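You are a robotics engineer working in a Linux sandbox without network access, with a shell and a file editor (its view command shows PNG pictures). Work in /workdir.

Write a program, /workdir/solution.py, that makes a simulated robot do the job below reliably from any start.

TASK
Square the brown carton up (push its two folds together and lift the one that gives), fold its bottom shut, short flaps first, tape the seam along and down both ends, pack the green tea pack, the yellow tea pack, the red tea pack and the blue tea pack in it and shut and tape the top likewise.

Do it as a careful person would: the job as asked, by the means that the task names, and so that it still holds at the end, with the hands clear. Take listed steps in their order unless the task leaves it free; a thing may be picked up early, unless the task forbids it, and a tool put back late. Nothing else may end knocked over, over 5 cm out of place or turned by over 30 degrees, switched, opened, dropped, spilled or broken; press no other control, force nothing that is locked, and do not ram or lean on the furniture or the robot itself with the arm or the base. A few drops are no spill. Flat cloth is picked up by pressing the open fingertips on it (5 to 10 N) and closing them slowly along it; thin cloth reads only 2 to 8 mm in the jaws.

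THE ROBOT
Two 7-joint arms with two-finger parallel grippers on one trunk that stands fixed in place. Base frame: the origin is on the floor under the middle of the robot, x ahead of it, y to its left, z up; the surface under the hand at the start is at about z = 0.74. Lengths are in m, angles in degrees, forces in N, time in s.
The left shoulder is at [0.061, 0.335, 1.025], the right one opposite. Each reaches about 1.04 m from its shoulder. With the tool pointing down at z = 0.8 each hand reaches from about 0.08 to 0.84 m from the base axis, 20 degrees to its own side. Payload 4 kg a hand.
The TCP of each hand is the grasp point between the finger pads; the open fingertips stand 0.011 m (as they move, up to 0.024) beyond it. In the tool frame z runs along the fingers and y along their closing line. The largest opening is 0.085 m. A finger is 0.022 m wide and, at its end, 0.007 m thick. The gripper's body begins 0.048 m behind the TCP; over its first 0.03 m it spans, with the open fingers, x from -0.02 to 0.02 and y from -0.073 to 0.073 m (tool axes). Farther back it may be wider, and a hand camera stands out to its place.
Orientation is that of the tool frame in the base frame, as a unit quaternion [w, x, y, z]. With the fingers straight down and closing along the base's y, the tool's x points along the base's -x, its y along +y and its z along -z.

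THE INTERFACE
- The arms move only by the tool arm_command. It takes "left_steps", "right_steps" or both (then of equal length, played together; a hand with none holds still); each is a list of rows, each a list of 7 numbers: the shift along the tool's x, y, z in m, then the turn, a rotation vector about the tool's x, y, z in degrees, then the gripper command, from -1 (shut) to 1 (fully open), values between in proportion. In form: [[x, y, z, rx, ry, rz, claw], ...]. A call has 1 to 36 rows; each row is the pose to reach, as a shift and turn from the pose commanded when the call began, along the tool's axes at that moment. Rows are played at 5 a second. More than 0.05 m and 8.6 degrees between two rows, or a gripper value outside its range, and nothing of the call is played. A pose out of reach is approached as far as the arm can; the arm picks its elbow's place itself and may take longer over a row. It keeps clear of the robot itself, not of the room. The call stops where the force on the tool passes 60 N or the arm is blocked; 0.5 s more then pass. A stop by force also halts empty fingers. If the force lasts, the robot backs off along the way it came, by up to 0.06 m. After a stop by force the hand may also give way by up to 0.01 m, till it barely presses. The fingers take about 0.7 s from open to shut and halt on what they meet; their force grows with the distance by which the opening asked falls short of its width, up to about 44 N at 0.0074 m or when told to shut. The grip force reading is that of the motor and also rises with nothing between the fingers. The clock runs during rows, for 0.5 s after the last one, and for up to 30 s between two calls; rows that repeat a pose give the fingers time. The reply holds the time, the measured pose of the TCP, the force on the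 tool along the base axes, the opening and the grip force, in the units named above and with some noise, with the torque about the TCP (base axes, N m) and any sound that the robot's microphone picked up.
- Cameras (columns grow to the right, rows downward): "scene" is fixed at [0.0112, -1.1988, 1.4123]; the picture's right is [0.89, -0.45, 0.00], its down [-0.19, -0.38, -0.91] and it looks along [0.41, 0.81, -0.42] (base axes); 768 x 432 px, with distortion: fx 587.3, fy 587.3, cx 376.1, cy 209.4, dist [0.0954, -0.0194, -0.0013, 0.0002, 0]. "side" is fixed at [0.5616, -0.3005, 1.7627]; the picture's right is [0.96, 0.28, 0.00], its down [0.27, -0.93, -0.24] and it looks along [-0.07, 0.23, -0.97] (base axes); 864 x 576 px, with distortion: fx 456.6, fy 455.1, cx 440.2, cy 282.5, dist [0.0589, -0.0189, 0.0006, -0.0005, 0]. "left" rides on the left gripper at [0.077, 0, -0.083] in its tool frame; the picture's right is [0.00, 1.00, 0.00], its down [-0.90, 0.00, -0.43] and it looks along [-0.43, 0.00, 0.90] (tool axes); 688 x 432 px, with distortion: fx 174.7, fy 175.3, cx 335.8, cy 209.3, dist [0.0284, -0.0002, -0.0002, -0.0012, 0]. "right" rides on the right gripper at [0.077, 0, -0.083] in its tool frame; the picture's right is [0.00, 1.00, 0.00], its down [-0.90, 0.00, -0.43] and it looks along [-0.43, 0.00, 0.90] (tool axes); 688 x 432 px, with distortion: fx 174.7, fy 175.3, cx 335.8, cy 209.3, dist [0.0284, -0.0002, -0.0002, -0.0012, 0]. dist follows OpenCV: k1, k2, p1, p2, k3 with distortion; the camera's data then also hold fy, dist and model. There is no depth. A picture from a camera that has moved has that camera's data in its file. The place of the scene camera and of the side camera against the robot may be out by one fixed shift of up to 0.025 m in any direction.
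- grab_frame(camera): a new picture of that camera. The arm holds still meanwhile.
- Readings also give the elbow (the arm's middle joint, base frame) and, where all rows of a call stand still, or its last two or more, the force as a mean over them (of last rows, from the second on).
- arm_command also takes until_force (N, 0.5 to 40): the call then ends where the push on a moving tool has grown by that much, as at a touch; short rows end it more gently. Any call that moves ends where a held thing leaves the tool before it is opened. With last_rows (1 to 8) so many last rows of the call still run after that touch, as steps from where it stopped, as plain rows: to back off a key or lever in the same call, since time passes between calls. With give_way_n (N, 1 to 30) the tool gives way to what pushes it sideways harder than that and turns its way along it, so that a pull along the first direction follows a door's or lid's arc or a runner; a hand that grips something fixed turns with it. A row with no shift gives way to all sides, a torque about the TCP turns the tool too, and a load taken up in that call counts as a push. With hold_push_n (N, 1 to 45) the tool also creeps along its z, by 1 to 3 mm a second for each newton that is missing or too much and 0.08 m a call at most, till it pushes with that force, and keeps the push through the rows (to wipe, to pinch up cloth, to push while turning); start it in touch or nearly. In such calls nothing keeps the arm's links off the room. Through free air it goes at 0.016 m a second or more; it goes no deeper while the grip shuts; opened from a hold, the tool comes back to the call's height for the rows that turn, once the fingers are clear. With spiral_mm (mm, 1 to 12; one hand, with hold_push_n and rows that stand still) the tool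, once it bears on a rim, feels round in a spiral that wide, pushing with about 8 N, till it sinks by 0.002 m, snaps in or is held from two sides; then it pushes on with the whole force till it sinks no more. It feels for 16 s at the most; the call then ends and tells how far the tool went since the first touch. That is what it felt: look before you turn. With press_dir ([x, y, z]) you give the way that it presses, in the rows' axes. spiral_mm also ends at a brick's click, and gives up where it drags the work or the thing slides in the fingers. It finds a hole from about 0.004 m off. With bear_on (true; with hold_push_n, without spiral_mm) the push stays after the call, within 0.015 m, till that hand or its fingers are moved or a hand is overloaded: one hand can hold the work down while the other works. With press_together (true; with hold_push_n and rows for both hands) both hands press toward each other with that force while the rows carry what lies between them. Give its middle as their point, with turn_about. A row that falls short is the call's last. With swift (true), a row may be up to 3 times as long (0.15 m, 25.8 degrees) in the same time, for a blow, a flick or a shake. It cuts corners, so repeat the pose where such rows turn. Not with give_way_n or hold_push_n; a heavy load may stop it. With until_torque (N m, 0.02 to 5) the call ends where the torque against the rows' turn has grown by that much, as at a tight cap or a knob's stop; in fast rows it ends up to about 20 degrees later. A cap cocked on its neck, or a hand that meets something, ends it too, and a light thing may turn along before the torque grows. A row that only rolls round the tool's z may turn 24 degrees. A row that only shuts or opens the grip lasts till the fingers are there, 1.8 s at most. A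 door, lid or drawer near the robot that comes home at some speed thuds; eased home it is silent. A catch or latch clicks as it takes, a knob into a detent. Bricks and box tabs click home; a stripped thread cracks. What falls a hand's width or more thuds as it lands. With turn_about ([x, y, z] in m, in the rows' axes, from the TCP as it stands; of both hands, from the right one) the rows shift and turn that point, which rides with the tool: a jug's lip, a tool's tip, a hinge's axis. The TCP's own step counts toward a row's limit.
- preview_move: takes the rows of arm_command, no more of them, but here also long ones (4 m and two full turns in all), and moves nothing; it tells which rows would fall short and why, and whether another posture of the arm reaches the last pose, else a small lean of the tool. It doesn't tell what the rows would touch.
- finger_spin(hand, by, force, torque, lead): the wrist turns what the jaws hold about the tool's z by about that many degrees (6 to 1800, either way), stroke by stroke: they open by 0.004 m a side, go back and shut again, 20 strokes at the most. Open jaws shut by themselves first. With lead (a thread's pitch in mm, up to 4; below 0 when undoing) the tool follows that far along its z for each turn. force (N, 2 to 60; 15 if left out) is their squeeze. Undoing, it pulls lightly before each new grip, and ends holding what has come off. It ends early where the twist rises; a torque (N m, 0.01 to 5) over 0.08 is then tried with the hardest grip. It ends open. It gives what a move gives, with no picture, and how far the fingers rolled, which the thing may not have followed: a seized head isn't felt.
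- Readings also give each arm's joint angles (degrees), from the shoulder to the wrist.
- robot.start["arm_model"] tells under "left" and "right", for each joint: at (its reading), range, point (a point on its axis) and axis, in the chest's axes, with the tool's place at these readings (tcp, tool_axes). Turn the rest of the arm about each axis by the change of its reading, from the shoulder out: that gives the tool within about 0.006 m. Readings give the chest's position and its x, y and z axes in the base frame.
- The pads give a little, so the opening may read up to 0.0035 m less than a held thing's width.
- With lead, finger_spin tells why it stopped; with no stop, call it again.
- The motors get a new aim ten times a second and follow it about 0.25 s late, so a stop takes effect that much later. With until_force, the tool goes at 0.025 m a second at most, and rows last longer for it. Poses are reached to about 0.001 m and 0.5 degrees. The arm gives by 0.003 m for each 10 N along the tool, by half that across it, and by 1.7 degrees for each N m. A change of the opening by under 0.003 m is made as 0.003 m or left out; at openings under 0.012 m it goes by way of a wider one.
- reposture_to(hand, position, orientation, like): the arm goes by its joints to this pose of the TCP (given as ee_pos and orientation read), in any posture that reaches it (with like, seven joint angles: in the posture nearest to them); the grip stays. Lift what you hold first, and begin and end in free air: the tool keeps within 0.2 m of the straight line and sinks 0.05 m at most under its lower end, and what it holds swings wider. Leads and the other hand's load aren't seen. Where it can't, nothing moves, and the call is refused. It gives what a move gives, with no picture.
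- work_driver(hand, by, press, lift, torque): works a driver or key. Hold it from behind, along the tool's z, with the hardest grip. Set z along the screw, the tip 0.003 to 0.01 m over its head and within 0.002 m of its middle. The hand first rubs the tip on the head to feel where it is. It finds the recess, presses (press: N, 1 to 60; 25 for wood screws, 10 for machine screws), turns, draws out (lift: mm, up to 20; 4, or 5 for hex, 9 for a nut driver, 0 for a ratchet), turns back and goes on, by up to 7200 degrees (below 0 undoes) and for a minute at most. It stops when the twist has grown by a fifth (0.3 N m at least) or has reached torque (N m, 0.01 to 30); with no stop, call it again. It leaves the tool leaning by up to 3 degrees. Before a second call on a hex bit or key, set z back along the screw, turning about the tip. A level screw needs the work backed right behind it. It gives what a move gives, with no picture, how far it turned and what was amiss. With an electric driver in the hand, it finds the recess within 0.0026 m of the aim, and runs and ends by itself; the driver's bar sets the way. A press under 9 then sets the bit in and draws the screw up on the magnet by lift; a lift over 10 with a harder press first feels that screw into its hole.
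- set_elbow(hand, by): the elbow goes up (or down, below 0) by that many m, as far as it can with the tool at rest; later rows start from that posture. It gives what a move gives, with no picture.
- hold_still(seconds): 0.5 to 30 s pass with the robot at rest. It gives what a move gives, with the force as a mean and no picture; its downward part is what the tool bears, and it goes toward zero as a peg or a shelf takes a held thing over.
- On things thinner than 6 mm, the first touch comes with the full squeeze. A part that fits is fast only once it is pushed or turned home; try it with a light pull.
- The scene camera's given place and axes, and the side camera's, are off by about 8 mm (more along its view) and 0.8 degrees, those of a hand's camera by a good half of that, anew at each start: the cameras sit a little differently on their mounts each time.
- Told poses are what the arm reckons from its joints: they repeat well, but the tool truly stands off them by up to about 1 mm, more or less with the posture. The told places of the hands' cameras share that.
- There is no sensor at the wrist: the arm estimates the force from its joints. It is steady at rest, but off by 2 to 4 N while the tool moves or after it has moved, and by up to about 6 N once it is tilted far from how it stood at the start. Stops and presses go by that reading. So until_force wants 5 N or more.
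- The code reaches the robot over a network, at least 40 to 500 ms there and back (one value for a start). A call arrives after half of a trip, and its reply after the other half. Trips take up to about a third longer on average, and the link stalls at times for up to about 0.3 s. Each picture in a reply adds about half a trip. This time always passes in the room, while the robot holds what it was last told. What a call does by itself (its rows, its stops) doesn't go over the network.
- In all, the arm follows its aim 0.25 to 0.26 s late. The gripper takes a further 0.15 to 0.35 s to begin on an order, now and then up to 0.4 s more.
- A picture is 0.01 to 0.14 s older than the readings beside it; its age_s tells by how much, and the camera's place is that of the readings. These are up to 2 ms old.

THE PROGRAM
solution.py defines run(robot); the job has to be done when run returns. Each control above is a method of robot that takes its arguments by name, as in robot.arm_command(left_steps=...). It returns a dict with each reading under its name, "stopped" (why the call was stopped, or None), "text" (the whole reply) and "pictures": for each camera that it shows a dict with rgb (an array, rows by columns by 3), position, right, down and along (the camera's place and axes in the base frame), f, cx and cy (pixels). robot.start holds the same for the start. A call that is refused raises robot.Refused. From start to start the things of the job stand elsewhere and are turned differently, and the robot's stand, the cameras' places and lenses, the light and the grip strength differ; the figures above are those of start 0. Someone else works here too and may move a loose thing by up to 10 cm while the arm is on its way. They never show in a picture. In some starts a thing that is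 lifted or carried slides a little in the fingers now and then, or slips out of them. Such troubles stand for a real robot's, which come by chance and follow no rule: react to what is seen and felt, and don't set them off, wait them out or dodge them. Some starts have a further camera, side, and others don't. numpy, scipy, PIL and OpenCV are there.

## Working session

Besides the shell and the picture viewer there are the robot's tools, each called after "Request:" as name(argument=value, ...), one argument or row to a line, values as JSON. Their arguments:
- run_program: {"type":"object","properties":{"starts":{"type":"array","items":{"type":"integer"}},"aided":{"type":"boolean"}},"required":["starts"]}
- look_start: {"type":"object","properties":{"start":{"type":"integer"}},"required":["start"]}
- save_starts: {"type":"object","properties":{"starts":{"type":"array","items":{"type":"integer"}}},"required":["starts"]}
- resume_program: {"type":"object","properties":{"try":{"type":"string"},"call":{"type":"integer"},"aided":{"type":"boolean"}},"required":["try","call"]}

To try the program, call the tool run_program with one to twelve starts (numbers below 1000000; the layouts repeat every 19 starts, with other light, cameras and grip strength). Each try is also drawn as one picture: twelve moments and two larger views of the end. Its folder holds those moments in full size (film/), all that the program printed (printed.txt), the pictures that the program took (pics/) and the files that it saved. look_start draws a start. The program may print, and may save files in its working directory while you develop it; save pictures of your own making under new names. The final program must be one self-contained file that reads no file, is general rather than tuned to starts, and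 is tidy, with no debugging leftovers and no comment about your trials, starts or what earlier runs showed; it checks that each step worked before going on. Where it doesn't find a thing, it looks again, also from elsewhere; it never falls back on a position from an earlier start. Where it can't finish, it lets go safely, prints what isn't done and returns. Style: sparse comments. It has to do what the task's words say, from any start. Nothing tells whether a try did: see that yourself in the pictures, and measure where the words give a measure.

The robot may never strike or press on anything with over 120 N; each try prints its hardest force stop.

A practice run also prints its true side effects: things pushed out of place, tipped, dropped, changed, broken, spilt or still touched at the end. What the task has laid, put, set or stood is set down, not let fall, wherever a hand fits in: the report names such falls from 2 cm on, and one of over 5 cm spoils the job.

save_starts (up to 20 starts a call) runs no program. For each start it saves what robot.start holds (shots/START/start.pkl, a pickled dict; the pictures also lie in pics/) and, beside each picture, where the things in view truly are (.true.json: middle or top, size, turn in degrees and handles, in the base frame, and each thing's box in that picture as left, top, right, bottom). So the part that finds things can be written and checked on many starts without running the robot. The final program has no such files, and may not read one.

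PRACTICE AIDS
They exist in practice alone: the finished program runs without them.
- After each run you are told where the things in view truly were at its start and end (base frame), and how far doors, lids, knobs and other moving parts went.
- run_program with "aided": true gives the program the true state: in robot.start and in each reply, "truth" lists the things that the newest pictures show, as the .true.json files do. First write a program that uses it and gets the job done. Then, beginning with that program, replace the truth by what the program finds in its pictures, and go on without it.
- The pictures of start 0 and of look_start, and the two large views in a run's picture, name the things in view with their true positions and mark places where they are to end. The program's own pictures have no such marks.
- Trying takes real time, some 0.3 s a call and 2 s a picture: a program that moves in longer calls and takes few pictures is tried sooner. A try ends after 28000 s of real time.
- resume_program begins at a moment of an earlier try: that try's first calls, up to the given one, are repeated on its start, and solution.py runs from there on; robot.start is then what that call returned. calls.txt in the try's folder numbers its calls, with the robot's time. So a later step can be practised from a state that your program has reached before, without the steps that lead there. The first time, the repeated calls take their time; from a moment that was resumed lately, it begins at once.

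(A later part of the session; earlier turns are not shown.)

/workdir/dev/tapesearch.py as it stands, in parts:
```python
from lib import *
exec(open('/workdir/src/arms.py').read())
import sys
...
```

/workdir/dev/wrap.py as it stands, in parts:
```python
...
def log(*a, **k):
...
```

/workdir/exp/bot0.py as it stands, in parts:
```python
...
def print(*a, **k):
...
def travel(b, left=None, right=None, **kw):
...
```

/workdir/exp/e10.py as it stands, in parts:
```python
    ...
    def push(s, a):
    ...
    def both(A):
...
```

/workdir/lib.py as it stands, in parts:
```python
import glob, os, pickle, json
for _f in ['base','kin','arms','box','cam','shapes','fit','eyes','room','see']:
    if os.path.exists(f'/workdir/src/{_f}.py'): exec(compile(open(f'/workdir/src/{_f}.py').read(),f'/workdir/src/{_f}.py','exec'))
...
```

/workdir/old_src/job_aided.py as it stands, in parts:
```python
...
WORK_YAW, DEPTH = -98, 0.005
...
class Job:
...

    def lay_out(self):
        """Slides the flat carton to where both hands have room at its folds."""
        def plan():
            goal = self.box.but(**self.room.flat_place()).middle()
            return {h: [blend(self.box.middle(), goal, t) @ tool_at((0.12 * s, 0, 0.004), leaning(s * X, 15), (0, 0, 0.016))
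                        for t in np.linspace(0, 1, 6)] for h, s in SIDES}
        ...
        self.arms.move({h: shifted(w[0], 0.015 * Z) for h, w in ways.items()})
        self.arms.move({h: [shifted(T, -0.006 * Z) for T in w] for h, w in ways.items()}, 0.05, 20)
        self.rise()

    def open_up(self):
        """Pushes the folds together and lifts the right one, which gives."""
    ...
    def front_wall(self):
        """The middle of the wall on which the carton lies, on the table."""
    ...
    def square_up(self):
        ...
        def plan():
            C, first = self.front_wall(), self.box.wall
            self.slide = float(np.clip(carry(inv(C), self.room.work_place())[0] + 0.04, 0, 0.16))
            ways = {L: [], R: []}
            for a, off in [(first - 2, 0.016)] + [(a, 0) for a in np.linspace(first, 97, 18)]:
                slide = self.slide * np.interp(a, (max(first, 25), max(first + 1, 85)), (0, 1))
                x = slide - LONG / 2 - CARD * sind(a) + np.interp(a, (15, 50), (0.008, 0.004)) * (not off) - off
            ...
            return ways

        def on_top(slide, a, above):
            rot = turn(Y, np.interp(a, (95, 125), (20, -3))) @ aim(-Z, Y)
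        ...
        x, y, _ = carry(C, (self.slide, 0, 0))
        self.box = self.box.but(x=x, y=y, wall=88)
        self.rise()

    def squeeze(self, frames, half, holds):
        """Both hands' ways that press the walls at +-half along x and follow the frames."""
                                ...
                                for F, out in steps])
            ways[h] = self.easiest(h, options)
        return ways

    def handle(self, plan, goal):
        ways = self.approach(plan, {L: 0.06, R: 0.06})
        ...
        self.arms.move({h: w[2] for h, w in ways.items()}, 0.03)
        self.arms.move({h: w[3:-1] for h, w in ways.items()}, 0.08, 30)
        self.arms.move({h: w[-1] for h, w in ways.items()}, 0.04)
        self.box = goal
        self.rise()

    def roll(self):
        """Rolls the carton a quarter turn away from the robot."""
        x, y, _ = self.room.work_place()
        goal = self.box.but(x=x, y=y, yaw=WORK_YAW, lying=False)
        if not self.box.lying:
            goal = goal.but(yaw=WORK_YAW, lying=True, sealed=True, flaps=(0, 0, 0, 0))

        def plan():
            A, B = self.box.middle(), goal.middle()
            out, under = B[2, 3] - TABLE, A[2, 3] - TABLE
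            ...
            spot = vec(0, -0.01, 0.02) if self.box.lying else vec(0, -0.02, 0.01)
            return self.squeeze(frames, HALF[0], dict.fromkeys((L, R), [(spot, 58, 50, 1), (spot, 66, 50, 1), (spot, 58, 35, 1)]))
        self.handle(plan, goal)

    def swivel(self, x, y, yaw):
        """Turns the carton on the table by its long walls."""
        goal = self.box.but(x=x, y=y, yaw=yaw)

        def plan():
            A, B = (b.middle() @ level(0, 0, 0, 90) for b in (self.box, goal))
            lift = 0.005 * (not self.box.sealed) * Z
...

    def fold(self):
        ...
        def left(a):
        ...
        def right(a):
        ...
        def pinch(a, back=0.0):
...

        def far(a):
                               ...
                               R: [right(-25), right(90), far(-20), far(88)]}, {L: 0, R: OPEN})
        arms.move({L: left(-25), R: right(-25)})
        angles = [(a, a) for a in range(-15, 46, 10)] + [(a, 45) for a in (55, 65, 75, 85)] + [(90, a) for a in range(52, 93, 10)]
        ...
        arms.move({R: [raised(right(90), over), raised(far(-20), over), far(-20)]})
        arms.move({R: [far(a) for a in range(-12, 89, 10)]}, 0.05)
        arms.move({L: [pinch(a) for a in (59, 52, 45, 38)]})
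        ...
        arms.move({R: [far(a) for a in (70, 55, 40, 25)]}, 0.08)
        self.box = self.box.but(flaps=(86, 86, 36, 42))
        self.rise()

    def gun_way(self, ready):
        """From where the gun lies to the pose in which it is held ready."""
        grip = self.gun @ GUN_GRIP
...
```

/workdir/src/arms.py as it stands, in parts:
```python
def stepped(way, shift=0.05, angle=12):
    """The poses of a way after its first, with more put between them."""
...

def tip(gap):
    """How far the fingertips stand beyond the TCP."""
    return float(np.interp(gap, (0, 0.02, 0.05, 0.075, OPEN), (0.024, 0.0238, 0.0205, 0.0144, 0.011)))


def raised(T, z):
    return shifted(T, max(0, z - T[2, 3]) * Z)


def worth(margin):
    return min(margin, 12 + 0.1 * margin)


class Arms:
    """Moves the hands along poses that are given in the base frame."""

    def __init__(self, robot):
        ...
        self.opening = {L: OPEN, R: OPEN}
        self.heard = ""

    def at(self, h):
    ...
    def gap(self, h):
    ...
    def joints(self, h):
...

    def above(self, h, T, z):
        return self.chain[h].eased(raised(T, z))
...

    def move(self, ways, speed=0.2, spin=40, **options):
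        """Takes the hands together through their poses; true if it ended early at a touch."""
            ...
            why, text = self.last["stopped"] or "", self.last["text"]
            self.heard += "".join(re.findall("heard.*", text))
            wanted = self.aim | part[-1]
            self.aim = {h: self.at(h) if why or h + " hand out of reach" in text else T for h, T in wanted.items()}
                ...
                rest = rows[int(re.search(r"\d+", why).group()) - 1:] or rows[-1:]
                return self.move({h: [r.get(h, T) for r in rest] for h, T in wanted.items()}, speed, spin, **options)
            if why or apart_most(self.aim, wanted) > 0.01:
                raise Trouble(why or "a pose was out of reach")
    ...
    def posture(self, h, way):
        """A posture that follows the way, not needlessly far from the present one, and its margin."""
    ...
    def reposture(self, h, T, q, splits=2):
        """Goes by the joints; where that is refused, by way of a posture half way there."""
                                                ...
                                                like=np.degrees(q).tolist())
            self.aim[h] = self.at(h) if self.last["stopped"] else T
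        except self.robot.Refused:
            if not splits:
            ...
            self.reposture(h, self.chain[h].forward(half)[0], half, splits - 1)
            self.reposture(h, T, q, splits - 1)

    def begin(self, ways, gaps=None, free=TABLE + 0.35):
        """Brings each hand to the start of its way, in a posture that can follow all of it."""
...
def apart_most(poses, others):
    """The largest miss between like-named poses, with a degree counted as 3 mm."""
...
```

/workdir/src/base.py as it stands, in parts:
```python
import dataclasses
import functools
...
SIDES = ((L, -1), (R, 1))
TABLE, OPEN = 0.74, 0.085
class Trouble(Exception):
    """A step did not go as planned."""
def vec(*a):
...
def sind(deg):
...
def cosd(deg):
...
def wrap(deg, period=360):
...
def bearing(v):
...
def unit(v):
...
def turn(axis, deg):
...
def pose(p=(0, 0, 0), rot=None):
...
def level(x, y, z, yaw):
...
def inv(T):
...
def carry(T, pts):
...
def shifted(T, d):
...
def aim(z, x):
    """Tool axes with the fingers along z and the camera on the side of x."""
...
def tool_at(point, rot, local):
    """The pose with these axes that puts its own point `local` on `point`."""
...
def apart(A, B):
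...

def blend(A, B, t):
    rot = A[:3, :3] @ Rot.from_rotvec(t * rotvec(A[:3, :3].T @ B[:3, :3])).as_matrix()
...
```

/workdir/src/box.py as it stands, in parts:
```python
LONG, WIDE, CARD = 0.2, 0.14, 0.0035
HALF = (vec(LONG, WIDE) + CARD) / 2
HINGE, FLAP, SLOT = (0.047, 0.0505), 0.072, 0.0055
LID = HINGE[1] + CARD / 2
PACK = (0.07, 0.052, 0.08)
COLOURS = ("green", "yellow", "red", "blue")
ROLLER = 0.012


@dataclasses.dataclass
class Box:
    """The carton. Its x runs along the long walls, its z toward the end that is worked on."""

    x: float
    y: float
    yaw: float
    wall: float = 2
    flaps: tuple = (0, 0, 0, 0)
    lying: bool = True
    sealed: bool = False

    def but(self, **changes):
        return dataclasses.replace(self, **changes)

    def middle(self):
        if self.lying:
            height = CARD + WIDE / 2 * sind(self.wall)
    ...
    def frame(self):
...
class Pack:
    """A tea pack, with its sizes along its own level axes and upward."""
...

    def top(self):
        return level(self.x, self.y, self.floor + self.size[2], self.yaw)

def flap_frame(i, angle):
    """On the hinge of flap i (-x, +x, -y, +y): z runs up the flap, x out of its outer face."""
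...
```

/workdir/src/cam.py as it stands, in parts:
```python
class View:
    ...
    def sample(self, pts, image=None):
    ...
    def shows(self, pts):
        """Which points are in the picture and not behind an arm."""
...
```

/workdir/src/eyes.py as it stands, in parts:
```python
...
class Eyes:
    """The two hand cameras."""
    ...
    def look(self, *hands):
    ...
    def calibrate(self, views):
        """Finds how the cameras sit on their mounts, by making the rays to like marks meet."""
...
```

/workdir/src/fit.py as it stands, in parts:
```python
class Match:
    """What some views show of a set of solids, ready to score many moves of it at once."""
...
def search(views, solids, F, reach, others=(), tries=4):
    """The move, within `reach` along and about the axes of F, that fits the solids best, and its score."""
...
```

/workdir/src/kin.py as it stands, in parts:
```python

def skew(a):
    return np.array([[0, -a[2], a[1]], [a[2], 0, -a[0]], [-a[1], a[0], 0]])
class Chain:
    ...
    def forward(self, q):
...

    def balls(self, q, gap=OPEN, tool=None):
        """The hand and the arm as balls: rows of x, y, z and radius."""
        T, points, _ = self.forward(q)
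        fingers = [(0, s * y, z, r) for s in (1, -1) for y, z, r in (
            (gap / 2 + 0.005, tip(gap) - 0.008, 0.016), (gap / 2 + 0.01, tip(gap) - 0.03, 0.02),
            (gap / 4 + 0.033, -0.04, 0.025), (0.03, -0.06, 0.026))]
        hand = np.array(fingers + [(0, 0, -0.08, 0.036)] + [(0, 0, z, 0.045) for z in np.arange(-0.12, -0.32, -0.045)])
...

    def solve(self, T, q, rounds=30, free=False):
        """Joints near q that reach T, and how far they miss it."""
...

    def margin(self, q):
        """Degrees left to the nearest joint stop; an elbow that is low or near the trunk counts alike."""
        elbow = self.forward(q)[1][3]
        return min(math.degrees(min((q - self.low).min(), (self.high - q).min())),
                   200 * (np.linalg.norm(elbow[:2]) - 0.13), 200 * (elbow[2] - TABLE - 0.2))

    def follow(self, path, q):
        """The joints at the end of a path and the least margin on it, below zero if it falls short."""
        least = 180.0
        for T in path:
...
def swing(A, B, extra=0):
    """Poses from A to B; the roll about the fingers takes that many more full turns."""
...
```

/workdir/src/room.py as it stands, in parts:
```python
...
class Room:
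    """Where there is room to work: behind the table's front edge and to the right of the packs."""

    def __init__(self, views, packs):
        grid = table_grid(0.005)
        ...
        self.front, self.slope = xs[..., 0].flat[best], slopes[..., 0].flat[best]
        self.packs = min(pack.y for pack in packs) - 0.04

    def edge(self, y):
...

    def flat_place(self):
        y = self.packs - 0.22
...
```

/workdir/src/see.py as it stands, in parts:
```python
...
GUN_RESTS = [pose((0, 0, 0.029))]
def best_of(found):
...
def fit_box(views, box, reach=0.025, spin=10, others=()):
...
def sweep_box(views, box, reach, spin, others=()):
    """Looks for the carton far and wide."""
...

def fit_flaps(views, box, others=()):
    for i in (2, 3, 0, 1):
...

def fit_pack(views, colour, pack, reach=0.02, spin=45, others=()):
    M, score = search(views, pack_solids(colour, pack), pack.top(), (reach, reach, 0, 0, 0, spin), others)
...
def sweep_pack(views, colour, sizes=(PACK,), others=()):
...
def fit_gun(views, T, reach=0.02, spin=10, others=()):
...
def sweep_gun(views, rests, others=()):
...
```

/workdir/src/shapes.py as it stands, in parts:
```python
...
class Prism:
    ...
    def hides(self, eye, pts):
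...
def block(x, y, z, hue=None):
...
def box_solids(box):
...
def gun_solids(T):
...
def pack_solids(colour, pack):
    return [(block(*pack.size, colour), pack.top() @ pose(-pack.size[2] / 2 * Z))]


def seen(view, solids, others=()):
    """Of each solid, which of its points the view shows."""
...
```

```bash
cd /workdir && python3 - <<'E'
s=open('src/box.py').read()
s=s.replace("ROLLER = 0.012\n","ROLLER = 0.012\nUNFOLDED, FOLDED, SHUT = (0, 0, 0, 0), (86, 86, 36, 42), (90, 90, 90, 90)\n")
s=s.replace("    flaps: tuple = (0, 0, 0, 0)","    flaps: tuple = UNFOLDED").replace("    sealed: bool = False\n","    sealed: bool = False\n    taped: bool = False\n")
s=s.replace('''    """The carton. Its x runs along the long walls, its z toward the end that is worked on."""''','''    """The carton. Its x runs along the long walls, its z toward the end that is worked on.

    `flaps` and `taped` tell of that end; `sealed` tells that the other end is finished.
    """''')
s=s.replace('''    def middle(self):
        if self.lying:''','''    def sheared(self, wall):
        """With another angle between the walls; one that lies on the table stays in its place."""
        shift = WIDE / 2 * (cosd(wall) - cosd(self.wall)) * self.lying
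        return self.but(x=self.x + shift * cosd(self.yaw), y=self.y + shift * sind(self.yaw), wall=wall)

    def near(self, place, far, angle):
        return math.hypot(self.x - place["x"], self.y - place["y"]) < far and abs(wrap(self.yaw - place["yaw"])) < angle

    def middle(self):
        if self.lying:''')
s=s.replace('''    def top(self):
        return level(self.x, self.y, self.floor + self.size[2], self.yaw)''','''    def middle(self):
        return level(self.x, self.y, self.floor + self.size[2] / 2, self.yaw)''')
open('src/box.py','w').write(s)
s=open('src/shapes.py').read()
s=s.replace("pack.top() @ pose(-pack.size[2] / 2 * Z))]","pack.middle())]")
s=s.replace('''def seen(view''','''def clearance(balls, solids):
    return min((((carry(inv(T), balls[:, :3]) @ shape.planes[:, :3].T + shape.planes[:, 3]).max(1) - balls[:, 3]).min()
                for shape, T in solids), default=1)


def seen(view''')
open('src/shapes.py','w').write(s)
s=open('src/base.py').read()
s=s.replace('''def blend(A''','''def off(A, B):
    """How far two poses lie apart, with a degree counted as 2 mm."""
    return np.dot(apart(A, B), (1, 0.002))


def blend(A''')
open('src/base.py','w').write(s)

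s=open('src/kin.py').read()
a=s.index("    def balls(self"); b=s.index("    def solve(self")
s=s[:a]+'''    def balls(self, q, gap=OPEN, tool=None):
        T, points, _ = self.forward(q)
        links = np.vstack([np.linspace(points[i], points[i + 2], 7) for i in (1, 3)])
        return np.vstack([hand_balls(T if tool is None else tool, gap)[1:], np.column_stack([links, [0.055] * 14])])

'''+s[b:]
s=s.replace('''def skew(a)''','''def tip(gap):
    """How far the fingertips stand beyond the TCP."""
    return float(np.interp(gap, (0, 0.02, 0.05, 0.075, OPEN), (0.024, 0.0238, 0.0205, 0.0144, 0.011)))


def hand_balls(T, gap):
    """The hand as balls, its camera first: rows of x, y, z and radius."""
    fingers = [(0, s * y, z, r) for s in (1, -1) for y, z, r in (
        (gap / 2 + 0.003, tip(gap) - 0.008, 0.014), (gap / 2 + 0.008, tip(gap) - 0.03, 0.018),
        (gap / 4 + 0.031, -0.042, 0.023), (0.03, -0.062, 0.025))]
    body = [(0, 0, -0.08, 0.035)] + [(0, 0, z, 0.045) for z in np.arange(-0.12, -0.32, -0.045)]
    balls = np.array([(0.083, 0, -0.095, 0.022)] + fingers + body)
    return np.column_stack([carry(T, balls[:, :3]), balls[:, 3]])


def skew(a)''')
a=s.index("    def margin(self"); b=s.index("    def follow(self")
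s=s[:a]+'''    def margin(self, q):
        """Degrees left to the nearest joint stop; an elbow that is low, near the trunk or swung inward counts alike."""
        _, shoulder, _, elbow, _, wrist, _ = self.forward(q)[1]
        a, b = elbow - shoulder, wrist - shoulder
        inward = (a[0] * b[1] - a[1] * b[0]) / math.hypot(*b[:2]) * np.sign(shoulder[1])
        return min(math.degrees(min((q - self.low).min(), (self.high - q).min())), 100 * (0.22 - inward),
                   200 * (np.linalg.norm(elbow[:2]) - 0.13), 200 * (elbow[2] - TABLE - 0.2))

'''+s[b:]
open('src/kin.py','w').write(s)

s=open('src/arms.py').read()
a=s.index("def tip(gap)"); b=s.index("def raised"); s=s[:a]+s[b:]
s=s.replace('''    def above(self, h''','''    def balls(self, h):
        return self.chain[h].balls(self.joints(h), self.gap(h), self.at(h))

    def above(self, h''')
s=s.replace('''        self.heard = ""
''','').replace('''            self.heard += "".join(re.findall("heard.*", text))
''','')
s=s.replace("def move(self, ways, speed=0.2, spin=40, **options):","def move(self, ways, speed=0.2, spin=40, slack=0.01, **options):")
s=s.replace("                return self.move({h: [r.get(h, T) for r in rest] for h, T in wanted.items()}, speed, spin, **options)","                ways = {h: [r.get(h, T) for r in rest] for h, T in wanted.items()}\n                return self.move(ways, speed, spin, slack, **options)")
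s=s.replace("apart_most(self.aim, wanted) > 0.01","max(off(self.aim[h], T) for h, T in part[-1].items()) > slack")
s=s.replace('''            self.aim[h] = self.at(h) if self.last["stopped"] else T
        except''','''        except''').replace('''            self.reposture(h, T, q, splits - 1)
''','''            return self.reposture(h, T, q, splits - 1)
        self.aim[h] = T
        if self.last["stopped"]:
            self.aim = {h: self.at(h) for h in self.aim}
            raise Trouble(self.last["stopped"])
''')
a=s.index("    def begin(self, ways")
s=s[:a]+'''    def lead_in(self, h, way):
        """The best path to the start of the way in the present posture, and the margin over both."""
        paths = [swing(self.aim[h], way[0], extra) for extra in (0, 1, -1)]
        return max(((p, self.chain[h].follow(p + stepped(way), self.joints(h))[1]) for p in paths), key=lambda f: f[1])

    def begin(self, ways, gaps=None, afresh=False):
        """Brings each hand to the start of its way, in a posture that can follow all of it."""
        def aside(h, T):
            return self.above(h, shifted(T, -0.1 * dict(SIDES)[h] * (len(ways) - 1) * Y), TABLE + 0.35)

        changes = {}
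        for h, way in ways.items():
            margin = 0 if afresh else self.lead_in(h, way)[1]
            if margin < 7:
                better, q = self.posture(h, [aside(h, way[0])] + way)
                if better > margin + 2:
                    changes[h] = aside(h, way[0]), q
        if changes:
            self.move({h: aside(h, self.aim[h]) for h in ways}, slack=0.1)
        for h, change in changes.items():
            self.reposture(h, *change)
        paths = {h: self.lead_in(h, way)[0] for h, way in ways.items()}
        n = max(len(p) for p in paths.values())
        self.opening.update(gaps or {})
        try:
            self.move({h: p + p[-1:] * (n - len(p)) for h, p in paths.items()}, 0.249, 42.9)
        except Trouble:
            if afresh or self.last["stopped"]:
                raise
            self.begin(ways, afresh=True)
'''
open('src/arms.py','w').write(s)

s=open('src/room.py').read()
a=s.index("    def flat_place")
s=s[:a]+'''    def back(self):
        """The leaflet that leans away behind the work, and all that may stand beside it."""
        foot = level(self.front + 0.4, -0.3, TABLE, -math.degrees(self.slope))
        return [(block(0.1, 1.0, 0.3), foot @ pose(rot=turn(Y, 26)) @ pose((0.05, 0, 0.15)))]

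    def flat_place(self):
        y = self.packs - 0.22
        return dict(x=max(0.41, self.edge(y) + 0.14), y=y, yaw=-95)

    def work_place(self):
        y = self.packs - 0.25
        return dict(x=max(0.43, self.edge(y) + 0.12), y=y, yaw=-98)

    def tape_place(self):
        """Here the seam points at the right shoulder, so that one pull lays the whole strip."""
        y = min(self.packs - 0.15, -0.2)
        x = max(0.39, self.edge(y) + 0.135)
        out = vec(x, y) - self.shoulder[:2]
        return dict(x=x, y=y, yaw=bearing(out) + np.interp(np.linalg.norm(out), (0.33, 0.52), (9, -10)) - 180)
'''
s=s.replace("def __init__(self, views, packs):","def __init__(self, views, packs, shoulder):").replace("        self.packs = min(pack.y for pack in packs) - 0.04","        self.packs, self.shoulder = min(pack.y for pack in packs) - 0.04, shoulder")
open('src/room.py','w').write(s)

s=open('src/see.py').read()
s=s.replace("pack.top()","pack.middle()")
a=s.index("def fit_flaps"); b=s.index("def fit_pack")
s=s[:a]+'''def fit_flap(views, box, i, others):
    def evidence(variant):
        solids = box_solids(variant)
        match = Match(views, [solids.pop(3 * i + 1)], [*solids, *others])
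        return (match.score()[0] - 0.15) * math.sqrt(match.count) - 0.01 * abs(variant.flaps[i] - box.flaps[i])
    return max((box.but(flaps=(*box.flaps[:i], a, *box.flaps[i + 1:])) for a in range(-6, 91, 3)), key=evidence)


def fit_shape(views, box, others=()):
    """Refines the angles of the walls and of the flaps that are free."""
    if not box.sealed and not box.taped:
        for step in (3, 1):
            box = max((box.sheared(max(2, box.wall + step * k)) for k in range(-2, 3)),
                      key=lambda b: Match(views, box_solids(b), others).score(slack=step // 3)[0])
    if not box.lying and not box.taped:
        for i in (2, 3, 0, 1):
            if i > 1 or max(box.flaps[2:]) < 20:
                box = fit_flap(views, box, i, others)
    return fit_box(views, box, 0.005, 2, others)


def tape_shown(views, box):
    """Whether the seam's middle is more orange than the card beside it, all along and down both ends."""
    F, solids, end = box.frame(), box_solids(box), HALF[0] + CARD / 2 + 0.001

    def warmth(view, x, z, ys):
        pts = carry(F, [(x, s * y, z) for y in ys for s in (1, -1)])
        shown = view.shows(pts)
        for shape, T in solids:
            shown &= ~shape.hides(carry(inv(T), view.T[:3, 3]), carry(inv(T), pts))
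        if shown.mean() < 0.5:
            return math.nan
        red, _, blue = np.median(view.sample(pts[shown]), 0) + 3.0
        return math.log(red / blue)

    track = [(x, LID + 0.001) for x in np.linspace(-0.092, 0.092, 10)]
    track += [(s * end, z) for s in (1, -1) for z in (0.008, 0.024, 0.04)]
    return [any(warmth(view, x, z, np.linspace(0.002, 0.014, 4)) - warmth(view, x, z, np.linspace(0.036, 0.058, 6)) > 0.18
                for view in views) for x, z in track]


'''+s[b:]
open('src/see.py','w').write(s)
E
cat > src/bench.py <<'E'


BOX_SEEN, PACK_SEEN, GUN_SEEN = 0.2, 0.16, 0.25
OUTLOOKS = ((0.47, 0.18, 0.35, 0, 0, 0), (0.45, 0.22, 0.3, 80, 0.1, 0.6), (0.48, 0.3, 0.35, 170, 0.45, 0),
            (0.44, 0.22, 0.3, 225, 0, 0), (0.48, 0.14, 0.3, 160, 0.4, 0.2))


class Bench:
    """What is known of the things on the table, and the looks and moves that all steps share."""

    def __init__(self, robot):
        self.arms = Arms(robot)
        self.eyes = Eyes(robot, self.arms)
        self.box = self.earlier = Box(0.48, -0.25, -90)
        self.gun = self.room = None
        self.packs = {}

    def things(self, *but):
        solids = {colour: pack_solids(colour, pack) for colour, pack in self.packs.items()}
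        solids.update(carton=box_solids(self.box), gun=[] if self.gun is None else gun_solids(self.gun))
        return [solid for name, some in solids.items() if name not in but for solid in some]

    def look_around(self, outlooks=OUTLOOKS[:3], shift=0.0):
        views = []
        for x, y, z, spin, ahead, inward in outlooks:
            self.arms.begin({h: [pose((x, shift - 0.15 - s * y, max(TABLE + z, self.high() + 0.03)),
                                      aim((ahead, s * inward, -1), turn(Z, -s * spin) @ -X))] for h, s in SIDES},
                            {L: OPEN, R: OPEN})
            views += self.eyes.look()
        return views

    def expect(self, **changes):
        """Notes what a step should have made of the carton; the next look tells whether it did."""
        self.earlier, self.box = self.box, self.box.but(**changes)

    def match_box(self, views, reach, spin):
        others = self.things("carton")
        box, score = sweep_box(views, self.box, (reach, reach), spin, others)
        variants = [self.earlier]
        if box.lying and not box.sealed:
            variants += [self.box.sheared(wall) for wall in (2, 12, 24, 38, 54, 70, 86)]
        elif not box.lying and not box.taped:
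            variants += [self.box.but(flaps=flaps) for flaps in (UNFOLDED, (45, 45, 0, 0), FOLDED, SHUT)]
        box, _ = best_of([(box, 1.1 * score)] + [fit_box(views, b, 0.04, spin, others) for b in variants if b != self.box])
        box, score = fit_shape(views, box, others)
        if score > BOX_SEEN:
            self.box = self.earlier = box
        return score > BOX_SEEN

    def find_box(self):
        if self.match_box(self.eyes.look(), 0.15, 15):
            return
        for shift in (0, -0.08):
            if self.match_box(self.look_around(shift=shift), 0.25, 60):
                raise Trouble("the carton was not where it had been left")
        raise Trouble("the carton is not to be seen")

    def high(self):
        """A height at which the hands pass over the carton."""
        return max(TABLE + 0.2, self.box.middle()[2, 3] + (0.14 if self.box.lying else 0.18))

    def framed(self, h, way):
        """The way with a pose over its start and one over its end."""
        return [self.arms.above(h, way[0], self.high()), *way, self.arms.above(h, way[-1], self.high())]

    def hover(self, ways, gaps=None):
        self.arms.begin({h: self.framed(h, w) for h, w in ways.items()}, gaps)

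    def rise(self, *hands):
        self.arms.move({h: self.arms.above(h, self.arms.aim[h], self.high()) for h in hands or (L, R)}, slack=0.05)

    def approach(self, plan, gaps):
        """Hovers over the ways that `plan` gives for the carton, till a look finds it still there."""
        step = self.next_step()
        for _ in range(4):
            before = self.box
            self.hover(plan(), gaps)
            self.find_box()
            if self.next_step() != step:
                raise Trouble("the carton is not as the last step should have left it")
            if off(before.middle(), self.box.middle()) < 0.035:
                return plan()
        raise Trouble("the carton does not stay in one place")

    def easiest(self, h, ways):
        """The number of the first way that the arm follows with ease, else of the best."""
        margins = []
        for way in ways:
            margins.append(self.arms.posture(h, self.framed(h, way))[0])
            if margins[-1] > 12:
                break
        return int(np.argmax(margins))

    def park(self, h):
        y = self.room.packs + 0.5 if h == L else self.box.y - 0.2
        self.arms.begin({h: [pose((0.4, y, TABLE + 0.33), aim(-Z, X))]})
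E
cat > src/folder.py <<'E'


def leaning(to, deg, camera=1):
    """Fingers down, the hand leaning toward `to`, with its camera on the upper side (1) or under (-1)."""
    return turn(np.cross(Z, to), deg) @ aim(-Z, -camera * unit(to))


def pushing(i, angle, height, rot, finger, half, along=0.0):
    """The tool pose whose fingertip, of half sizes `half`, holds flap i at that angle."""
    F = flap_frame(i, angle)
    out = CARD / 2 + np.abs(F[:3, 0] @ rot[:, :2]) @ half
    return tool_at(carry(F, (out, along, height)), rot, finger)


class Folder(Bench):
    """The steps that shape the carton and move it."""

E
python3 - <<'E'
o=open('/workdir/old_src/job_aided.py').read()
s=o[o.index("    def lay_out(self)"):o.index("\n    def gun_way")]
def rep(a,b):
    global s
    assert a in s,a
    s=s.replace(a,b)
rep("""0.05, 20)
        self.rise()
""","""0.05, 20)
        self.expect(**self.room.flat_place())
        self.rise()
""")
rep("""            goal = self.box.but(**self.room.flat_place()).middle()
            return {h: [blend(self.box.middle(), goal, t) @""","""            A, B = (self.box.but(wall=2, **place).middle() for place in ({}, self.room.flat_place()))
            return {h: [blend(A, B, t) @""")
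rep("""        self.rise()
        self.box = self.box.but(x=self.box.x + 0.03 * along[0], y=self.box.y + 0.03 * along[1], wall=12)
""","""        self.expect(x=self.box.x + 0.03 * along[0], y=self.box.y + 0.03 * along[1], wall=12)
        self.rise()
""")
rep("""            self.slide = float(np.clip(carry(inv(C), self.room.work_place())[0] + 0.04, 0, 0.16))
""","")
rep("slide = self.slide * np.interp","slide = travel() * np.interp")
rep("""        def on_top(slide""","""        def travel():
            goal = self.box.but(**self.room.work_place()).middle()
            return np.clip((inv(self.front_wall()) @ goal)[0, 3] + 0.04, 0, 0.16)

        def on_top(slide""")
s=s.replace("self.slide","travel()")
rep("self.box = self.box.but(x=x, y=y, wall=88)","self.expect(x=x, y=y, wall=90)")
rep("ways[h] = self.easiest(h, options)","ways[h] = options[self.easiest(h, options)]")
rep("def handle(self, plan, goal):","def handle(self, plan, changes):")
rep("""        self.arms.move({h: w[3:-1] for h, w in ways.items()}, 0.08, 30)
        self.arms.move({h: w[-1] for h, w in ways.items()}, 0.04)
        self.box = goal
""","""        self.expect(**changes)
        self.arms.move({h: w[3:-1] for h, w in ways.items()}, 0.08, 30)
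        self.arms.move({h: w[-1] for h, w in ways.items()}, 0.04)
""")
rep("""        x, y, _ = self.room.work_place()
        goal = self.box.but(x=x, y=y, yaw=WORK_YAW, lying=False)
        if not self.box.lying:
            goal = goal.but(yaw=WORK_YAW, lying=True, sealed=True, flaps=(0, 0, 0, 0))
""","""        changes = dict(self.room.work_place(), lying=not self.box.lying)
        if self.box.taped:
            changes.update(sealed=True, taped=False, flaps=UNFOLDED)
""")
rep("A, B = self.box.middle(), goal.middle()","A, B = self.box.middle(), self.box.but(**changes).middle()")
rep("""            return self.squeeze(frames, HALF[0], dict.fromkeys((L, R), [(spot, 58, 50, 1), (spot, 66, 50, 1), (spot, 58, 35, 1)]))
        self.handle(plan, goal)""","""            holds = [(spot, 58, 50, 1), (spot, 66, 50, 1), (spot, 58, 35, 1)]
            return self.squeeze(frames, HALF[0], {L: holds, R: holds})
        self.handle(plan, changes)""")
rep("def swivel(self, x, y, yaw):","def swivel(self, place):")
rep("""        goal = self.box.but(x=x, y=y, yaw=yaw)

""","")
rep("for b in (self.box, goal))","for b in (self.box, self.box.but(**place)))")
rep("        self.handle(plan, goal)\n","""        self.handle(plan, place)

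    def turn_lengthwise(self):
        self.swivel(self.room.tape_place())

    def turn_crosswise(self):
        self.swivel(self.room.work_place())
""")
a=s.index("        arms.move({L: left(-25), R: right(-25)})"); b=s.index("        arms.move({R: [far(a) for a in range(-12")
s=s[:a]+'''        begun = self.box.flaps[2] * (self.box.flaps[2] > 6)
        if max(self.box.flaps[2:]) < 20:
            arms.move({L: left(-25), R: right(-25)})
            angles = [(a, min(a, 45)) for a in range(-15, 86, 10)] + [(90, a) for a in range(52, 93, 10)]
            arms.move({L: [left(a) for a, _ in angles], R: [right(a) for _, a in angles]}, 0.05)
            arms.move({L: left(90) @ pose((0.005, 0, -0.06))})
        arms.opening[L] = 0.035
        arms.move({L: [pinch(begun, 0.065), pinch(begun)]}, 0.1)
        arms.grip({L: 0})
        if not 0.0015 < arms.gap(L) < 0.006:
            raise Trouble("the fingers missed the long flap")
        arms.move({L: [pinch(a) for a in (3, 6, 9, 12, *range(18, 67, 6)) if a > min(begun, 60)]})
        over = self.box.middle()[2, 3] + HINGE[1] + FLAP + 0.025
        arms.move({R: [raised(right(90), over), raised(far(-20), over), far(-20)]})
'''+s[b:]
rep("self.box = self.box.but(flaps=(86, 86, 36, 42))","self.expect(flaps=FOLDED)")
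open('/workdir/src/folder.py','a').write(s)
E
cat > src/taper.py <<'E'


GUN_GRIP = pose((-0.183, 0.031, 0.004), turn(Y, -30) @ aim(-Z, X))
END, TOP = HALF[0] + CARD / 2 + ROLLER, LID + ROLLER

# The roller's x, y and z by the seam, whose x points away from the robot; the gun's lean; its push along x and z.
READY = (0.03, -0.13, 0.035, 25, 0, 0)
TO_FAR_END = [READY, (0.06, -0.11, 0.085, 15, 0, 0), (0.1, 0, 0.09, 10, 0, 0), (END + 0.015, 0, 0.08, 5, 0, 0),
              (END + 0.012, 0, 0.002, -6, 0, 0)]
UP_FAR_END = [(END, 0, 0.002, -6, -9, 0), (END, 0, 0.046, -6, -9, 0), (END + 0.004, 0, 0.048, -6, 0, 0),
              (END + 0.003, 0, TOP + 0.013, -4, 0, 0), (0.092, 0, TOP + 0.011, -2, 0, 0)]
FAR_HALF = [(0.092, 0, TOP, -2, 0, -5), (0.045, 0, TOP, -6, 0, -5), (0, 0, TOP, -10, 0, -5)]
NEAR_HALF = [(-0.04, 0, TOP, 15, 0, -5), (-0.08, 0, TOP, 40, 0, -8), (-0.097, 0, TOP, 44, 0, -8),
             (-0.1, 0, TOP + 0.005, 46, 0, 0)]
TO_NEAR_END = [(-END - 0.007, 0, TOP + 0.003, 46, 0, 0), (-END - 0.006, 0, 0.047, 46, 0, 0)]
DOWN_NEAR_END = [(-END, 0, 0.046, 46, 10.5, 0), (-END, 0, 0, 46, 11.5, 0)]
CUT = [(-END, 0, 0, 25, 5, 0), (-END - 0.02, 0, 0.005, 28, 0, 0), (-END - 0.02, -0.13, 0.03, 25, 0, 0), READY]


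def taping(row, grip):
    """The tool pose for a row; the hand goes as far beyond it as arm and jaws give under the push."""
    *roller, lean, push_x, push_z = row
    T = pose(roller, turn(Y, -lean) @ np.column_stack([-Z, X, -Y])) @ grip
    force = vec(push_x, 0, push_z)
    return pose(T[:3, 3] + 0.001 * force, turn(Y, 4.2 * np.cross(roller - T[:3, 3], force)[1]) @ T[:3, :3])


class Taper(Bench):
    """The steps with the tape gun."""

    gun_grip = GUN_GRIP

    def seam(self):
        return self.box.middle() @ level(0, 0, 0, 180)

    def along_seam(self, rows):
        return [self.seam() @ taping(row, self.gun_grip) for row in rows]

    def seek_gun(self):
        for shift in (0, -0.1):
            gun, score = sweep_gun(self.look_around(shift=shift), GUN_RESTS, self.things("gun"))
            if score > GUN_SEEN:
                self.gun = gun
                return
        raise Trouble("the tape gun is not to be seen")

    def find_gun(self):
        views, others = self.eyes.look(R), self.things("gun")
        gun, score = fit_gun(views, self.gun, others=others)
        if score < 1.5 * GUN_SEEN:
            gun, score = fit_gun(views, self.gun, 0.12, 30, others)
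        self.gun = gun if score > GUN_SEEN else None
        if self.gun is None:
            raise Trouble("the tape gun is not where it was")

    def gun_way(self):
        """From where the gun lies to where it is held ready."""
        rest, ready = self.gun @ self.gun_grip, self.along_seam([READY])[0]
        lift = shifted(rest, 0.1 * Z)
        return [rest, lift, pose((0.38, ready[1, 3] - 0.06, TABLE + 0.22), blend(lift, ready, 0.6)[:3, :3]), ready]

    def take_gun(self, plan):
        """Grips the gun at the start of the way that `plan` gives."""
        arms = self.arms
        for _ in range(4):
            before, way = self.gun, plan()
            back = way[0] @ pose(-0.12 * Z)
            arms.begin({R: [arms.above(R, back, self.high()), back] + way}, {R: 0.06})
            arms.move({R: back})
            self.find_gun()
            if off(before, self.gun) < 0.03:
                break
        way = plan()
        arms.move({R: [way[0] @ pose(-0.05 * Z), way[0]]}, 0.15)
        arms.grip({R: 0})
        if not 0.017 < arms.gap(R) < 0.036:
            raise Trouble("the fingers missed the tape gun")
        return way

    def measure_gun(self):
        """Looks how the gun sits in the fingers; true if it is still there."""
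        if self.arms.gap(R) < 0.012:
            return False
        views, tool = self.eyes.look(R), self.arms.at(R)
        gun = tool @ inv(self.gun_grip)
        for reach in ((0.01, 0.001, 0.005, 0, 4, 1), (0.12, 0, 0.02, 0, 50, 0)):
            M, score = search(views, gun_solids(gun), pose(tool[:3, 3], gun[:3, :3]), reach)
            if score > GUN_SEEN:
                self.gun_grip = inv(M @ gun) @ tool
                break
        return True

    def check_gun(self):
        if not self.measure_gun():
            raise Trouble("the tape gun slipped out of the fingers")
        if off(self.gun_grip, GUN_GRIP) > 0.025:
            raise Trouble("the tape gun slid in the fingers")

    def lay_gun(self):
        arms = self.arms
        if self.measure_gun():
            rest, *way = self.gun_way()
            gun = arms.aim[R] @ inv(self.gun_grip)
            if (inv(self.seam()) @ gun)[1, 3] > -0.12:
                clear = shifted(arms.aim[R], max(0, self.high() - 0.06 - gun[2, 3]) * Z)
                arms.move({R: [clear, raised(way[-1], clear[2, 3])]}, slack=0.05)
            arms.move({R: way[::-1] + [shifted(rest, 0.04 * Z)]}, slack=0.05)
        if not self.measure_gun():
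            self.gun = None
            return
        rest = self.gun @ self.gun_grip
        arms.move({R: shifted(rest, 0.01 * Z)})
        arms.move({R: shifted(rest, -0.003 * Z)}, until_force=7)
        arms.grip({R: 0.06})
        arms.move({R: rest @ pose(-0.08 * Z)})

    def stroke(self, rows, speed):
        way = [self.arms.aim[R]] + self.along_seam(rows)
        for i, T in enumerate(way[1:], 1):
            self.arms.move({R: T}, speed, 20)
            if self.arms.gap(R) > 0.0285:
                self.arms.move({R: way[i - 1::-1]}, speed, 20)
                raise Trouble("the gun's roller caught")
            if self.arms.gap(R) < 0.012:
                raise Trouble("the tape gun slipped out of the fingers")

    def tape(self):
        """Runs one strip up the far end, along the seam and down the near end."""
        arms = self.arms

        def hold(z):
            return self.seam() @ tool_at((-0.07, 0, LID + z), leaning(-X, 12, -1), (0.011, 0, tip(0.075)))

        def brace(z, out=0.0):
            return self.seam() @ tool_at((0.02, 0.045 + out, LID + z), leaning(Y, 45), (-0.011, 0, tip(0.075)))

        def plan():
            strip = TO_FAR_END + UP_FAR_END + FAR_HALF + NEAR_HALF + TO_NEAR_END + DOWN_NEAR_END + CUT
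            return self.gun_way() + self.along_seam(strip) + self.gun_way()[::-1]

        self.approach(lambda: {L: [hold(0), hold(0.05), brace(0.05, 0.06), brace(0)]}, {L: 0.075})
        arms.move({L: hold(0.06)})
        arms.move({L: hold(-0.018)}, 0.05)
        self.gun_grip = GUN_GRIP
        self.take_gun(plan)
        try:
            arms.move({R: self.gun_way()[1:]})
            self.check_gun()
            arms.move({R: self.along_seam(TO_FAR_END)})
            self.check_gun()
            self.stroke(UP_FAR_END, 0.04)
            self.check_gun()
            self.stroke(FAR_HALF, 0.05)
            arms.move({L: hold(0.03)}, 0.06)
            arms.move({L: [shifted(hold(0.05), 0.14 * self.seam()[:3, 1]), brace(0.05, 0.1)]})
            self.stroke(NEAR_HALF, 0.05)
            arms.move({L: [brace(0.05), brace(0.01)]})
            arms.move({L: brace(-0.014)}, 0.04)
            self.check_gun()
            self.stroke(TO_NEAR_END + DOWN_NEAR_END, 0.035)
            arms.move({R: self.along_seam(CUT)}, 0.08, 20)
            self.expect(flaps=SHUT)
        except Trouble:
            arms.move({R: shifted(arms.aim[R], 0.02 * unit(arms.at(R)[:3, 3] - arms.aim[R][:3, 3] + 0.002 * Z))})
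            raise
        finally:
            self.rise(L)
            self.lay_gun()
        self.rise(R)
        self.inspect()

    def inspect(self):
        B = self.box.middle()
        self.arms.begin({L: [B @ pose((-0.12, -0.05, LID + 0.09), aim((0, 0.3, -1), -X))],
                         R: [B @ pose((0.12, 0.05, LID + 0.09), aim((0, -0.2, -1), X))]}, {L: OPEN, R: OPEN})
        views = self.eyes.look()
        self.rise()
        if not self.match_box(views, 0.15, 15) or min(self.box.flaps[2:]) < 75:
            raise Trouble("the flaps did not stay shut")
        if not all(tape_shown(views, self.box.but(flaps=SHUT))):
            raise Trouble("the tape did not stick all along")
        self.box = self.earlier = self.box.but(flaps=SHUT, wall=90, taped=True)
E
cat > src/packer.py <<'E'


SLOTS = dict(zip(COLOURS, ((-1, 1), (1, 1), (-1, -1), (1, -1))))
PINCH = PACK[2] / 2 - 0.006


def pack_grip(yaw, lean=0):
    return level(0, 0, PINCH, yaw) @ pose(rot=leaning(-Y, lean))


def width(grip):
    return float(np.abs(grip[:3, 1]) @ PACK)


class Packer(Bench):
    """The steps with the tea packs. Grips are tool poses in the frame of the pack as it stands upright."""

    def packed(self, colour):
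        if colour not in self.packs or not self.box.sealed:
            return False
        return self.packs[colour].floor > TABLE

    def pack_frame(self, colour):
        """Of a pack that lies, with its z along its length."""
        pack = self.packs[colour]
        rot = {PACK[2]: np.eye(3), PACK[1]: turn(X, 90), PACK[0]: turn(X, 90) @ turn(Z, 90)}[pack.size[2]]
        return pack.middle() @ pose(rot=rot)

    def free(self, T, colour, gap=OPEN):
        return clearance(hand_balls(T, gap), self.things(colour) + self.room.back())

    def seek_pack(self, colour):
        for shift in (0, 0.08):
            pack, score = sweep_pack(self.look_around(shift=shift), colour, RESTS, self.things(colour))
            if score > PACK_SEEN:
                self.packs[colour] = pack
                return
        raise Trouble(f"the {colour} tea pack is not to be seen")

    def find_pack(self, h, colour):
        views, others, before = self.eyes.look(h), self.things(colour), self.packs.pop(colour)
        pack, score = fit_pack(views, colour, before, 0.015, 15, others)
        if score < 2 * PACK_SEEN:
            pack, score = best_of([(pack, score), sweep_pack(views, colour, (before.size,), others)])
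        if score < PACK_SEEN:
            raise Trouble(f"the {colour} tea pack is not where it was")
        self.packs[colour] = dataclasses.replace(pack, yaw=before.yaw + wrap(pack.yaw - before.yaw, 180))

    def pick(self, h, colour, options):
        """Takes the pack by the easiest of some pairs of grip and goal, and returns that pair."""
        arms, before = self.arms, self.pack_frame(colour)
        ends = [(before @ grip, goal @ grip) for grip, goal in options]
        ways = [[A, arms.above(h, A, TABLE + 0.28), raised(B, TABLE + 0.28), B] for A, B in ends]
        best = self.easiest(h, ways)
        grip, goal = options[best]
        self.hover({h: ways[best]}, {h: min(OPEN, width(grip) + 0.018)})
        arms.move({h: ways[best][0] @ pose(-0.06 * Z)})
        self.find_pack(h, colour)
        if apart(before, self.pack_frame(colour))[0] > 0.015 or off(before, self.pack_frame(colour)) > 0.04:
            raise Trouble(f"the {colour} tea pack has been moved")
        T = self.pack_frame(colour) @ grip
        arms.move({h: [T @ pose(-0.03 * Z), T]}, 0.1)
        arms.grip({h: width(grip) - 0.0035})
        if not self.holds(h):
            raise Trouble(f"the fingers missed the {colour} tea pack")
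        del self.packs[colour]
        return grip, goal

    def holds(self, h):
        return self.arms.gap(h) > self.arms.opening[h] + 0.0012

    def measure_pack(self, h, colour, grip, views):
        """How the pack sits in the fingers."""
        if not self.holds(h):
            raise Trouble(f"the {colour} tea pack slipped out of the fingers")
        tool = self.arms.at(h)
        for reach in ((0.005, 0, 0.008, 0, 6, 0), (0.025, 0, 0.025, 0, 35, 0)):
            M, score = search(views, [(block(*PACK, colour), tool @ inv(grip))], tool, reach)
            if score > 1.5 * PACK_SEEN:
                return grip @ inv(M @ tool) @ tool
        return grip

    def set_down(self, h, T):
        arms = self.arms
        arms.move({h: [raised(T, arms.aim[h][2, 3]), shifted(T, 0.014 * Z)]}, 0.12)
        arms.move({h: shifted(T, -0.003 * Z)}, 0.015, until_force=6)
        arms.grip({h: arms.opening[h] + 0.016})
        arms.move({h: T @ pose(-0.045 * Z)}, 0.08)

    def free_spot(self, colour):
        """A place that both hands reach, with room around it."""
        shoulder, others = self.room.shoulder, self.things(colour) + self.room.back()

        def merit(p):
            room = min(clearance(np.array([(*p, TABLE + 0.05, 0)]), others), p[0] - self.room.edge(p[1]) + 0.02)
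            return min(room, 0.085) - max(0, math.dist(p, shoulder[:2]) - 0.64) - 0.02 * math.dist(p, (0.42, self.box.y))
        return max(itertools.product(np.arange(0.32, 0.6, 0.015), np.arange(-0.18, self.room.packs + 0.1, 0.015)), key=merit)

    def bring(self, h, colour):
        """Stands the pack upright in a free spot."""
        F, spot = self.pack_frame(colour), self.free_spot(colour)
        stands = [Pack(*spot, yaw).middle() for yaw in (0, 180, 45, -135, -45, 135, 90, -90)]
        stands = [G for G in stands if max(self.free(G @ pack_grip(a), colour) for a in (0, 180)) > 0.004] or stands
        if F[2, 2] > 0.5:
            options = [(pack_grip(yaw, lean), G) for lean in (0, 30) for G in stands for yaw in (0, 180, 90, -90)]
        else:
            ends = [(s, unit(F[2, :3] + s * Z)) for s in (1, -1)]
            options = [(pose(0.022 * up, aim(-up, camera * Z)), G @ pose(rot=np.diag((1, s, s))))
                       for G in stands for s, up in ends for camera in (1, -1)]
        room = [min(0.003, self.free(F @ grip, colour, width(grip) + 0.015), self.free(G @ grip, colour)) for grip, G in options]
        self.park(L if h == R else R)
        grip, goal = self.pick(h, colour, [o for o, r in zip(options, room) if r >= max(room) - 0.002])
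        over = raised(goal @ grip, TABLE + 0.2)
        self.arms.move({h: self.arms.above(h, self.arms.aim[h], TABLE + (0.2 if F[1, 3] > self.box.y + 0.15 else 0.28))})
        self.arms.begin({h: [raised(over, self.arms.aim[h][2, 3]), goal @ grip]})
        self.set_down(h, goal @ self.measure_pack(h, colour, grip, self.eyes.look(h)))
        self.packs[colour] = Pack(*spot, bearing(goal[:, 0]))
        self.rise(h)

    def slot(self, colour):
        """Where the pack is let go, tilted so that the hand clears the end flap."""
        end, row = SLOTS[colour]
        spot = 0.0425 * end, 0.031 * row, PACK[2] / 2 + 0.005 + 2 * CARD - LID
        return self.box.middle() @ pose(spot, turn(Y, -9 * end) @ turn(Z, 90 + 90 * row))

    def stow(self):
        arms = self.arms
        colour = next(c for c in COLOURS if not self.packed(c))
        if colour not in self.packs:
            return self.seek_pack(colour)
        F = self.pack_frame(colour)
        yaws = [yaw for yaw in (0, 180) if F[2, 2] > 0.5 and self.free(F @ pack_grip(yaw), colour) > -0.002]
        if math.dist(F[:2, 3], self.room.shoulder[:2]) > 0.68:
            return self.bring(L, colour)
        if not yaws:
            return self.bring(R, colour)
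        self.park(L)
        self.pick(R, colour, [(pack_grip(yaw), self.slot(colour) @ level(0, 0, 0, yaw)) for yaw in yaws])
        arms.move({R: arms.above(R, arms.aim[R], TABLE + 0.28)})
        grip = pack_grip(0)
        arms.begin({R: [raised(self.slot(colour) @ grip, TABLE + 0.28), self.slot(colour) @ grip]})
        views = self.eyes.look(R)
        grip = self.measure_pack(R, colour, grip, views)
        if off(grip, pack_grip(0)) > 0.025 or not self.match_box(views, 0.15, 15):
            self.packs[colour] = Pack(*self.free_spot(colour), bearing(self.slot(colour)[:, 0]))
            self.set_down(R, self.packs[colour].middle() @ grip)
            raise Trouble(f"the {colour} tea pack could not go in as it was held")
        self.set_down(R, self.slot(colour) @ grip)
        self.rise(R)
        x, y, _ = self.slot(colour)[:3, 3]
        inside = Pack(x, y, self.box.yaw, floor=TABLE + 2 * CARD)
        inside, score = fit_pack(self.eyes.look(R), colour, inside, 0.025, 25, self.things(colour))
        if score < PACK_SEEN:
            raise Trouble(f"the {colour} tea pack is not in its place in the carton")
        self.packs[colour] = inside
E
cat > src/job.py <<'E'


class Job(Folder, Taper, Packer):
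    def survey(self):
        views = self.look_around(OUTLOOKS, -0.04 * self.tries)
        self.eyes.calibrate(views)
        self.box, score = sweep_box(views, self.earlier, (0.15, 0.25), 45)
        missing = ["the carton"] * bool(score < BOX_SEEN)
        for colour in COLOURS:
            self.packs[colour], score = sweep_pack(views, colour)
            missing += [f"the {colour} tea pack"] * bool(score < PACK_SEEN)
        if missing:
            raise Trouble("not to be seen: " + ", ".join(missing))
        gun, score = sweep_gun(views, GUN_RESTS[:1])
        self.gun, self.earlier = gun if score > GUN_SEEN else None, self.box
        self.room = Room(views, self.packs.values(), self.arms.chain[R].points[1])

    def next_step(self):
        box, room = self.box, self.room
        if room is None:
            return self.survey
        if box.lying:
            if box.wall < 20 and not box.near(room.flat_place(), 0.03 if box.wall < 6 else 0.07, 10):
                return self.lay_out
            return self.open_up if box.wall < 6 else self.square_up if box.wall < 80 else self.roll
        if box.taped and box.sealed:
            return None
        if min(box.flaps[2:]) > 20 and not box.taped:
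            if not box.near(room.tape_place(), 0.03, 7):
                return self.turn_lengthwise
            return self.seek_gun if self.gun is None else self.tape
        if not box.near(room.work_place(), 0.12, 25):
            return self.turn_crosswise
        if box.taped:
            return self.roll
        return self.stow if box.sealed and not all(map(self.packed, COLOURS)) else self.fold

    def let_go(self):
        """Opens what is shut and draws both hands back and up."""
        arms = self.arms
        with contextlib.suppress(Trouble):
            arms.grip({h: min(OPEN, max(arms.opening[h], arms.gap(h) + 0.02)) for h in (L, R)})
            arms.move({h: T @ pose(-0.05 * Z * (T[2, 3] < self.high() - 0.01)) for h, T in arms.aim.items()}, 0.08)
        with contextlib.suppress(Trouble):
            self.rise()

    def undone(self):
        box = self.box
        folded = min(box.flaps[2:]) > 20
        done = {"squaring the carton": box.wall > 80, "folding its bottom": box.sealed or folded,
                "taping its bottom": box.sealed or box.taped}
        done |= {f"packing the {colour} tea pack": self.packed(colour) for colour in COLOURS}
        done |= {"folding its top": box.sealed and folded, "taping its top": box.sealed and box.taped}
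        return [name for name in done if not done[name]]

    def attempt(self, step):
        try:
            step()
        except (Trouble, self.arms.robot.Refused) as trouble:
            print(f"{step.__name__}: {trouble}")
            self.let_go()

    def work(self):
        counts = collections.Counter()
        while step := self.next_step():
            stage = step, len(self.undone())
            self.tries = counts[stage]
            if self.tries >= (10 if step == self.stow else 5):
                break
            counts[stage] += 1
            self.attempt(step)


def run(robot):
    job = Job(robot)
    job.work()
    job.let_go()
    print("Not done: " + ", ".join(job.undone()) if job.undone() else "The carton is packed and taped.")
E
sed -i 's/^import dataclasses$/import collections\nimport contextlib\nimport dataclasses/' src/base.py
sed -i 's/^COLOURS = /RESTS = (PACK, (PACK[0], PACK[2], PACK[1]), (PACK[1], PACK[2], PACK[0]))\nCOLOURS = /' src/box.py
sed -i "s/'see','job'/'see','bench','folder','taper','packer','job'/" mk; sed -i "s/'room','see'\]/'room','see','bench','folder','taper','packer','job']/" lib.py
```

```text
(no output)
```

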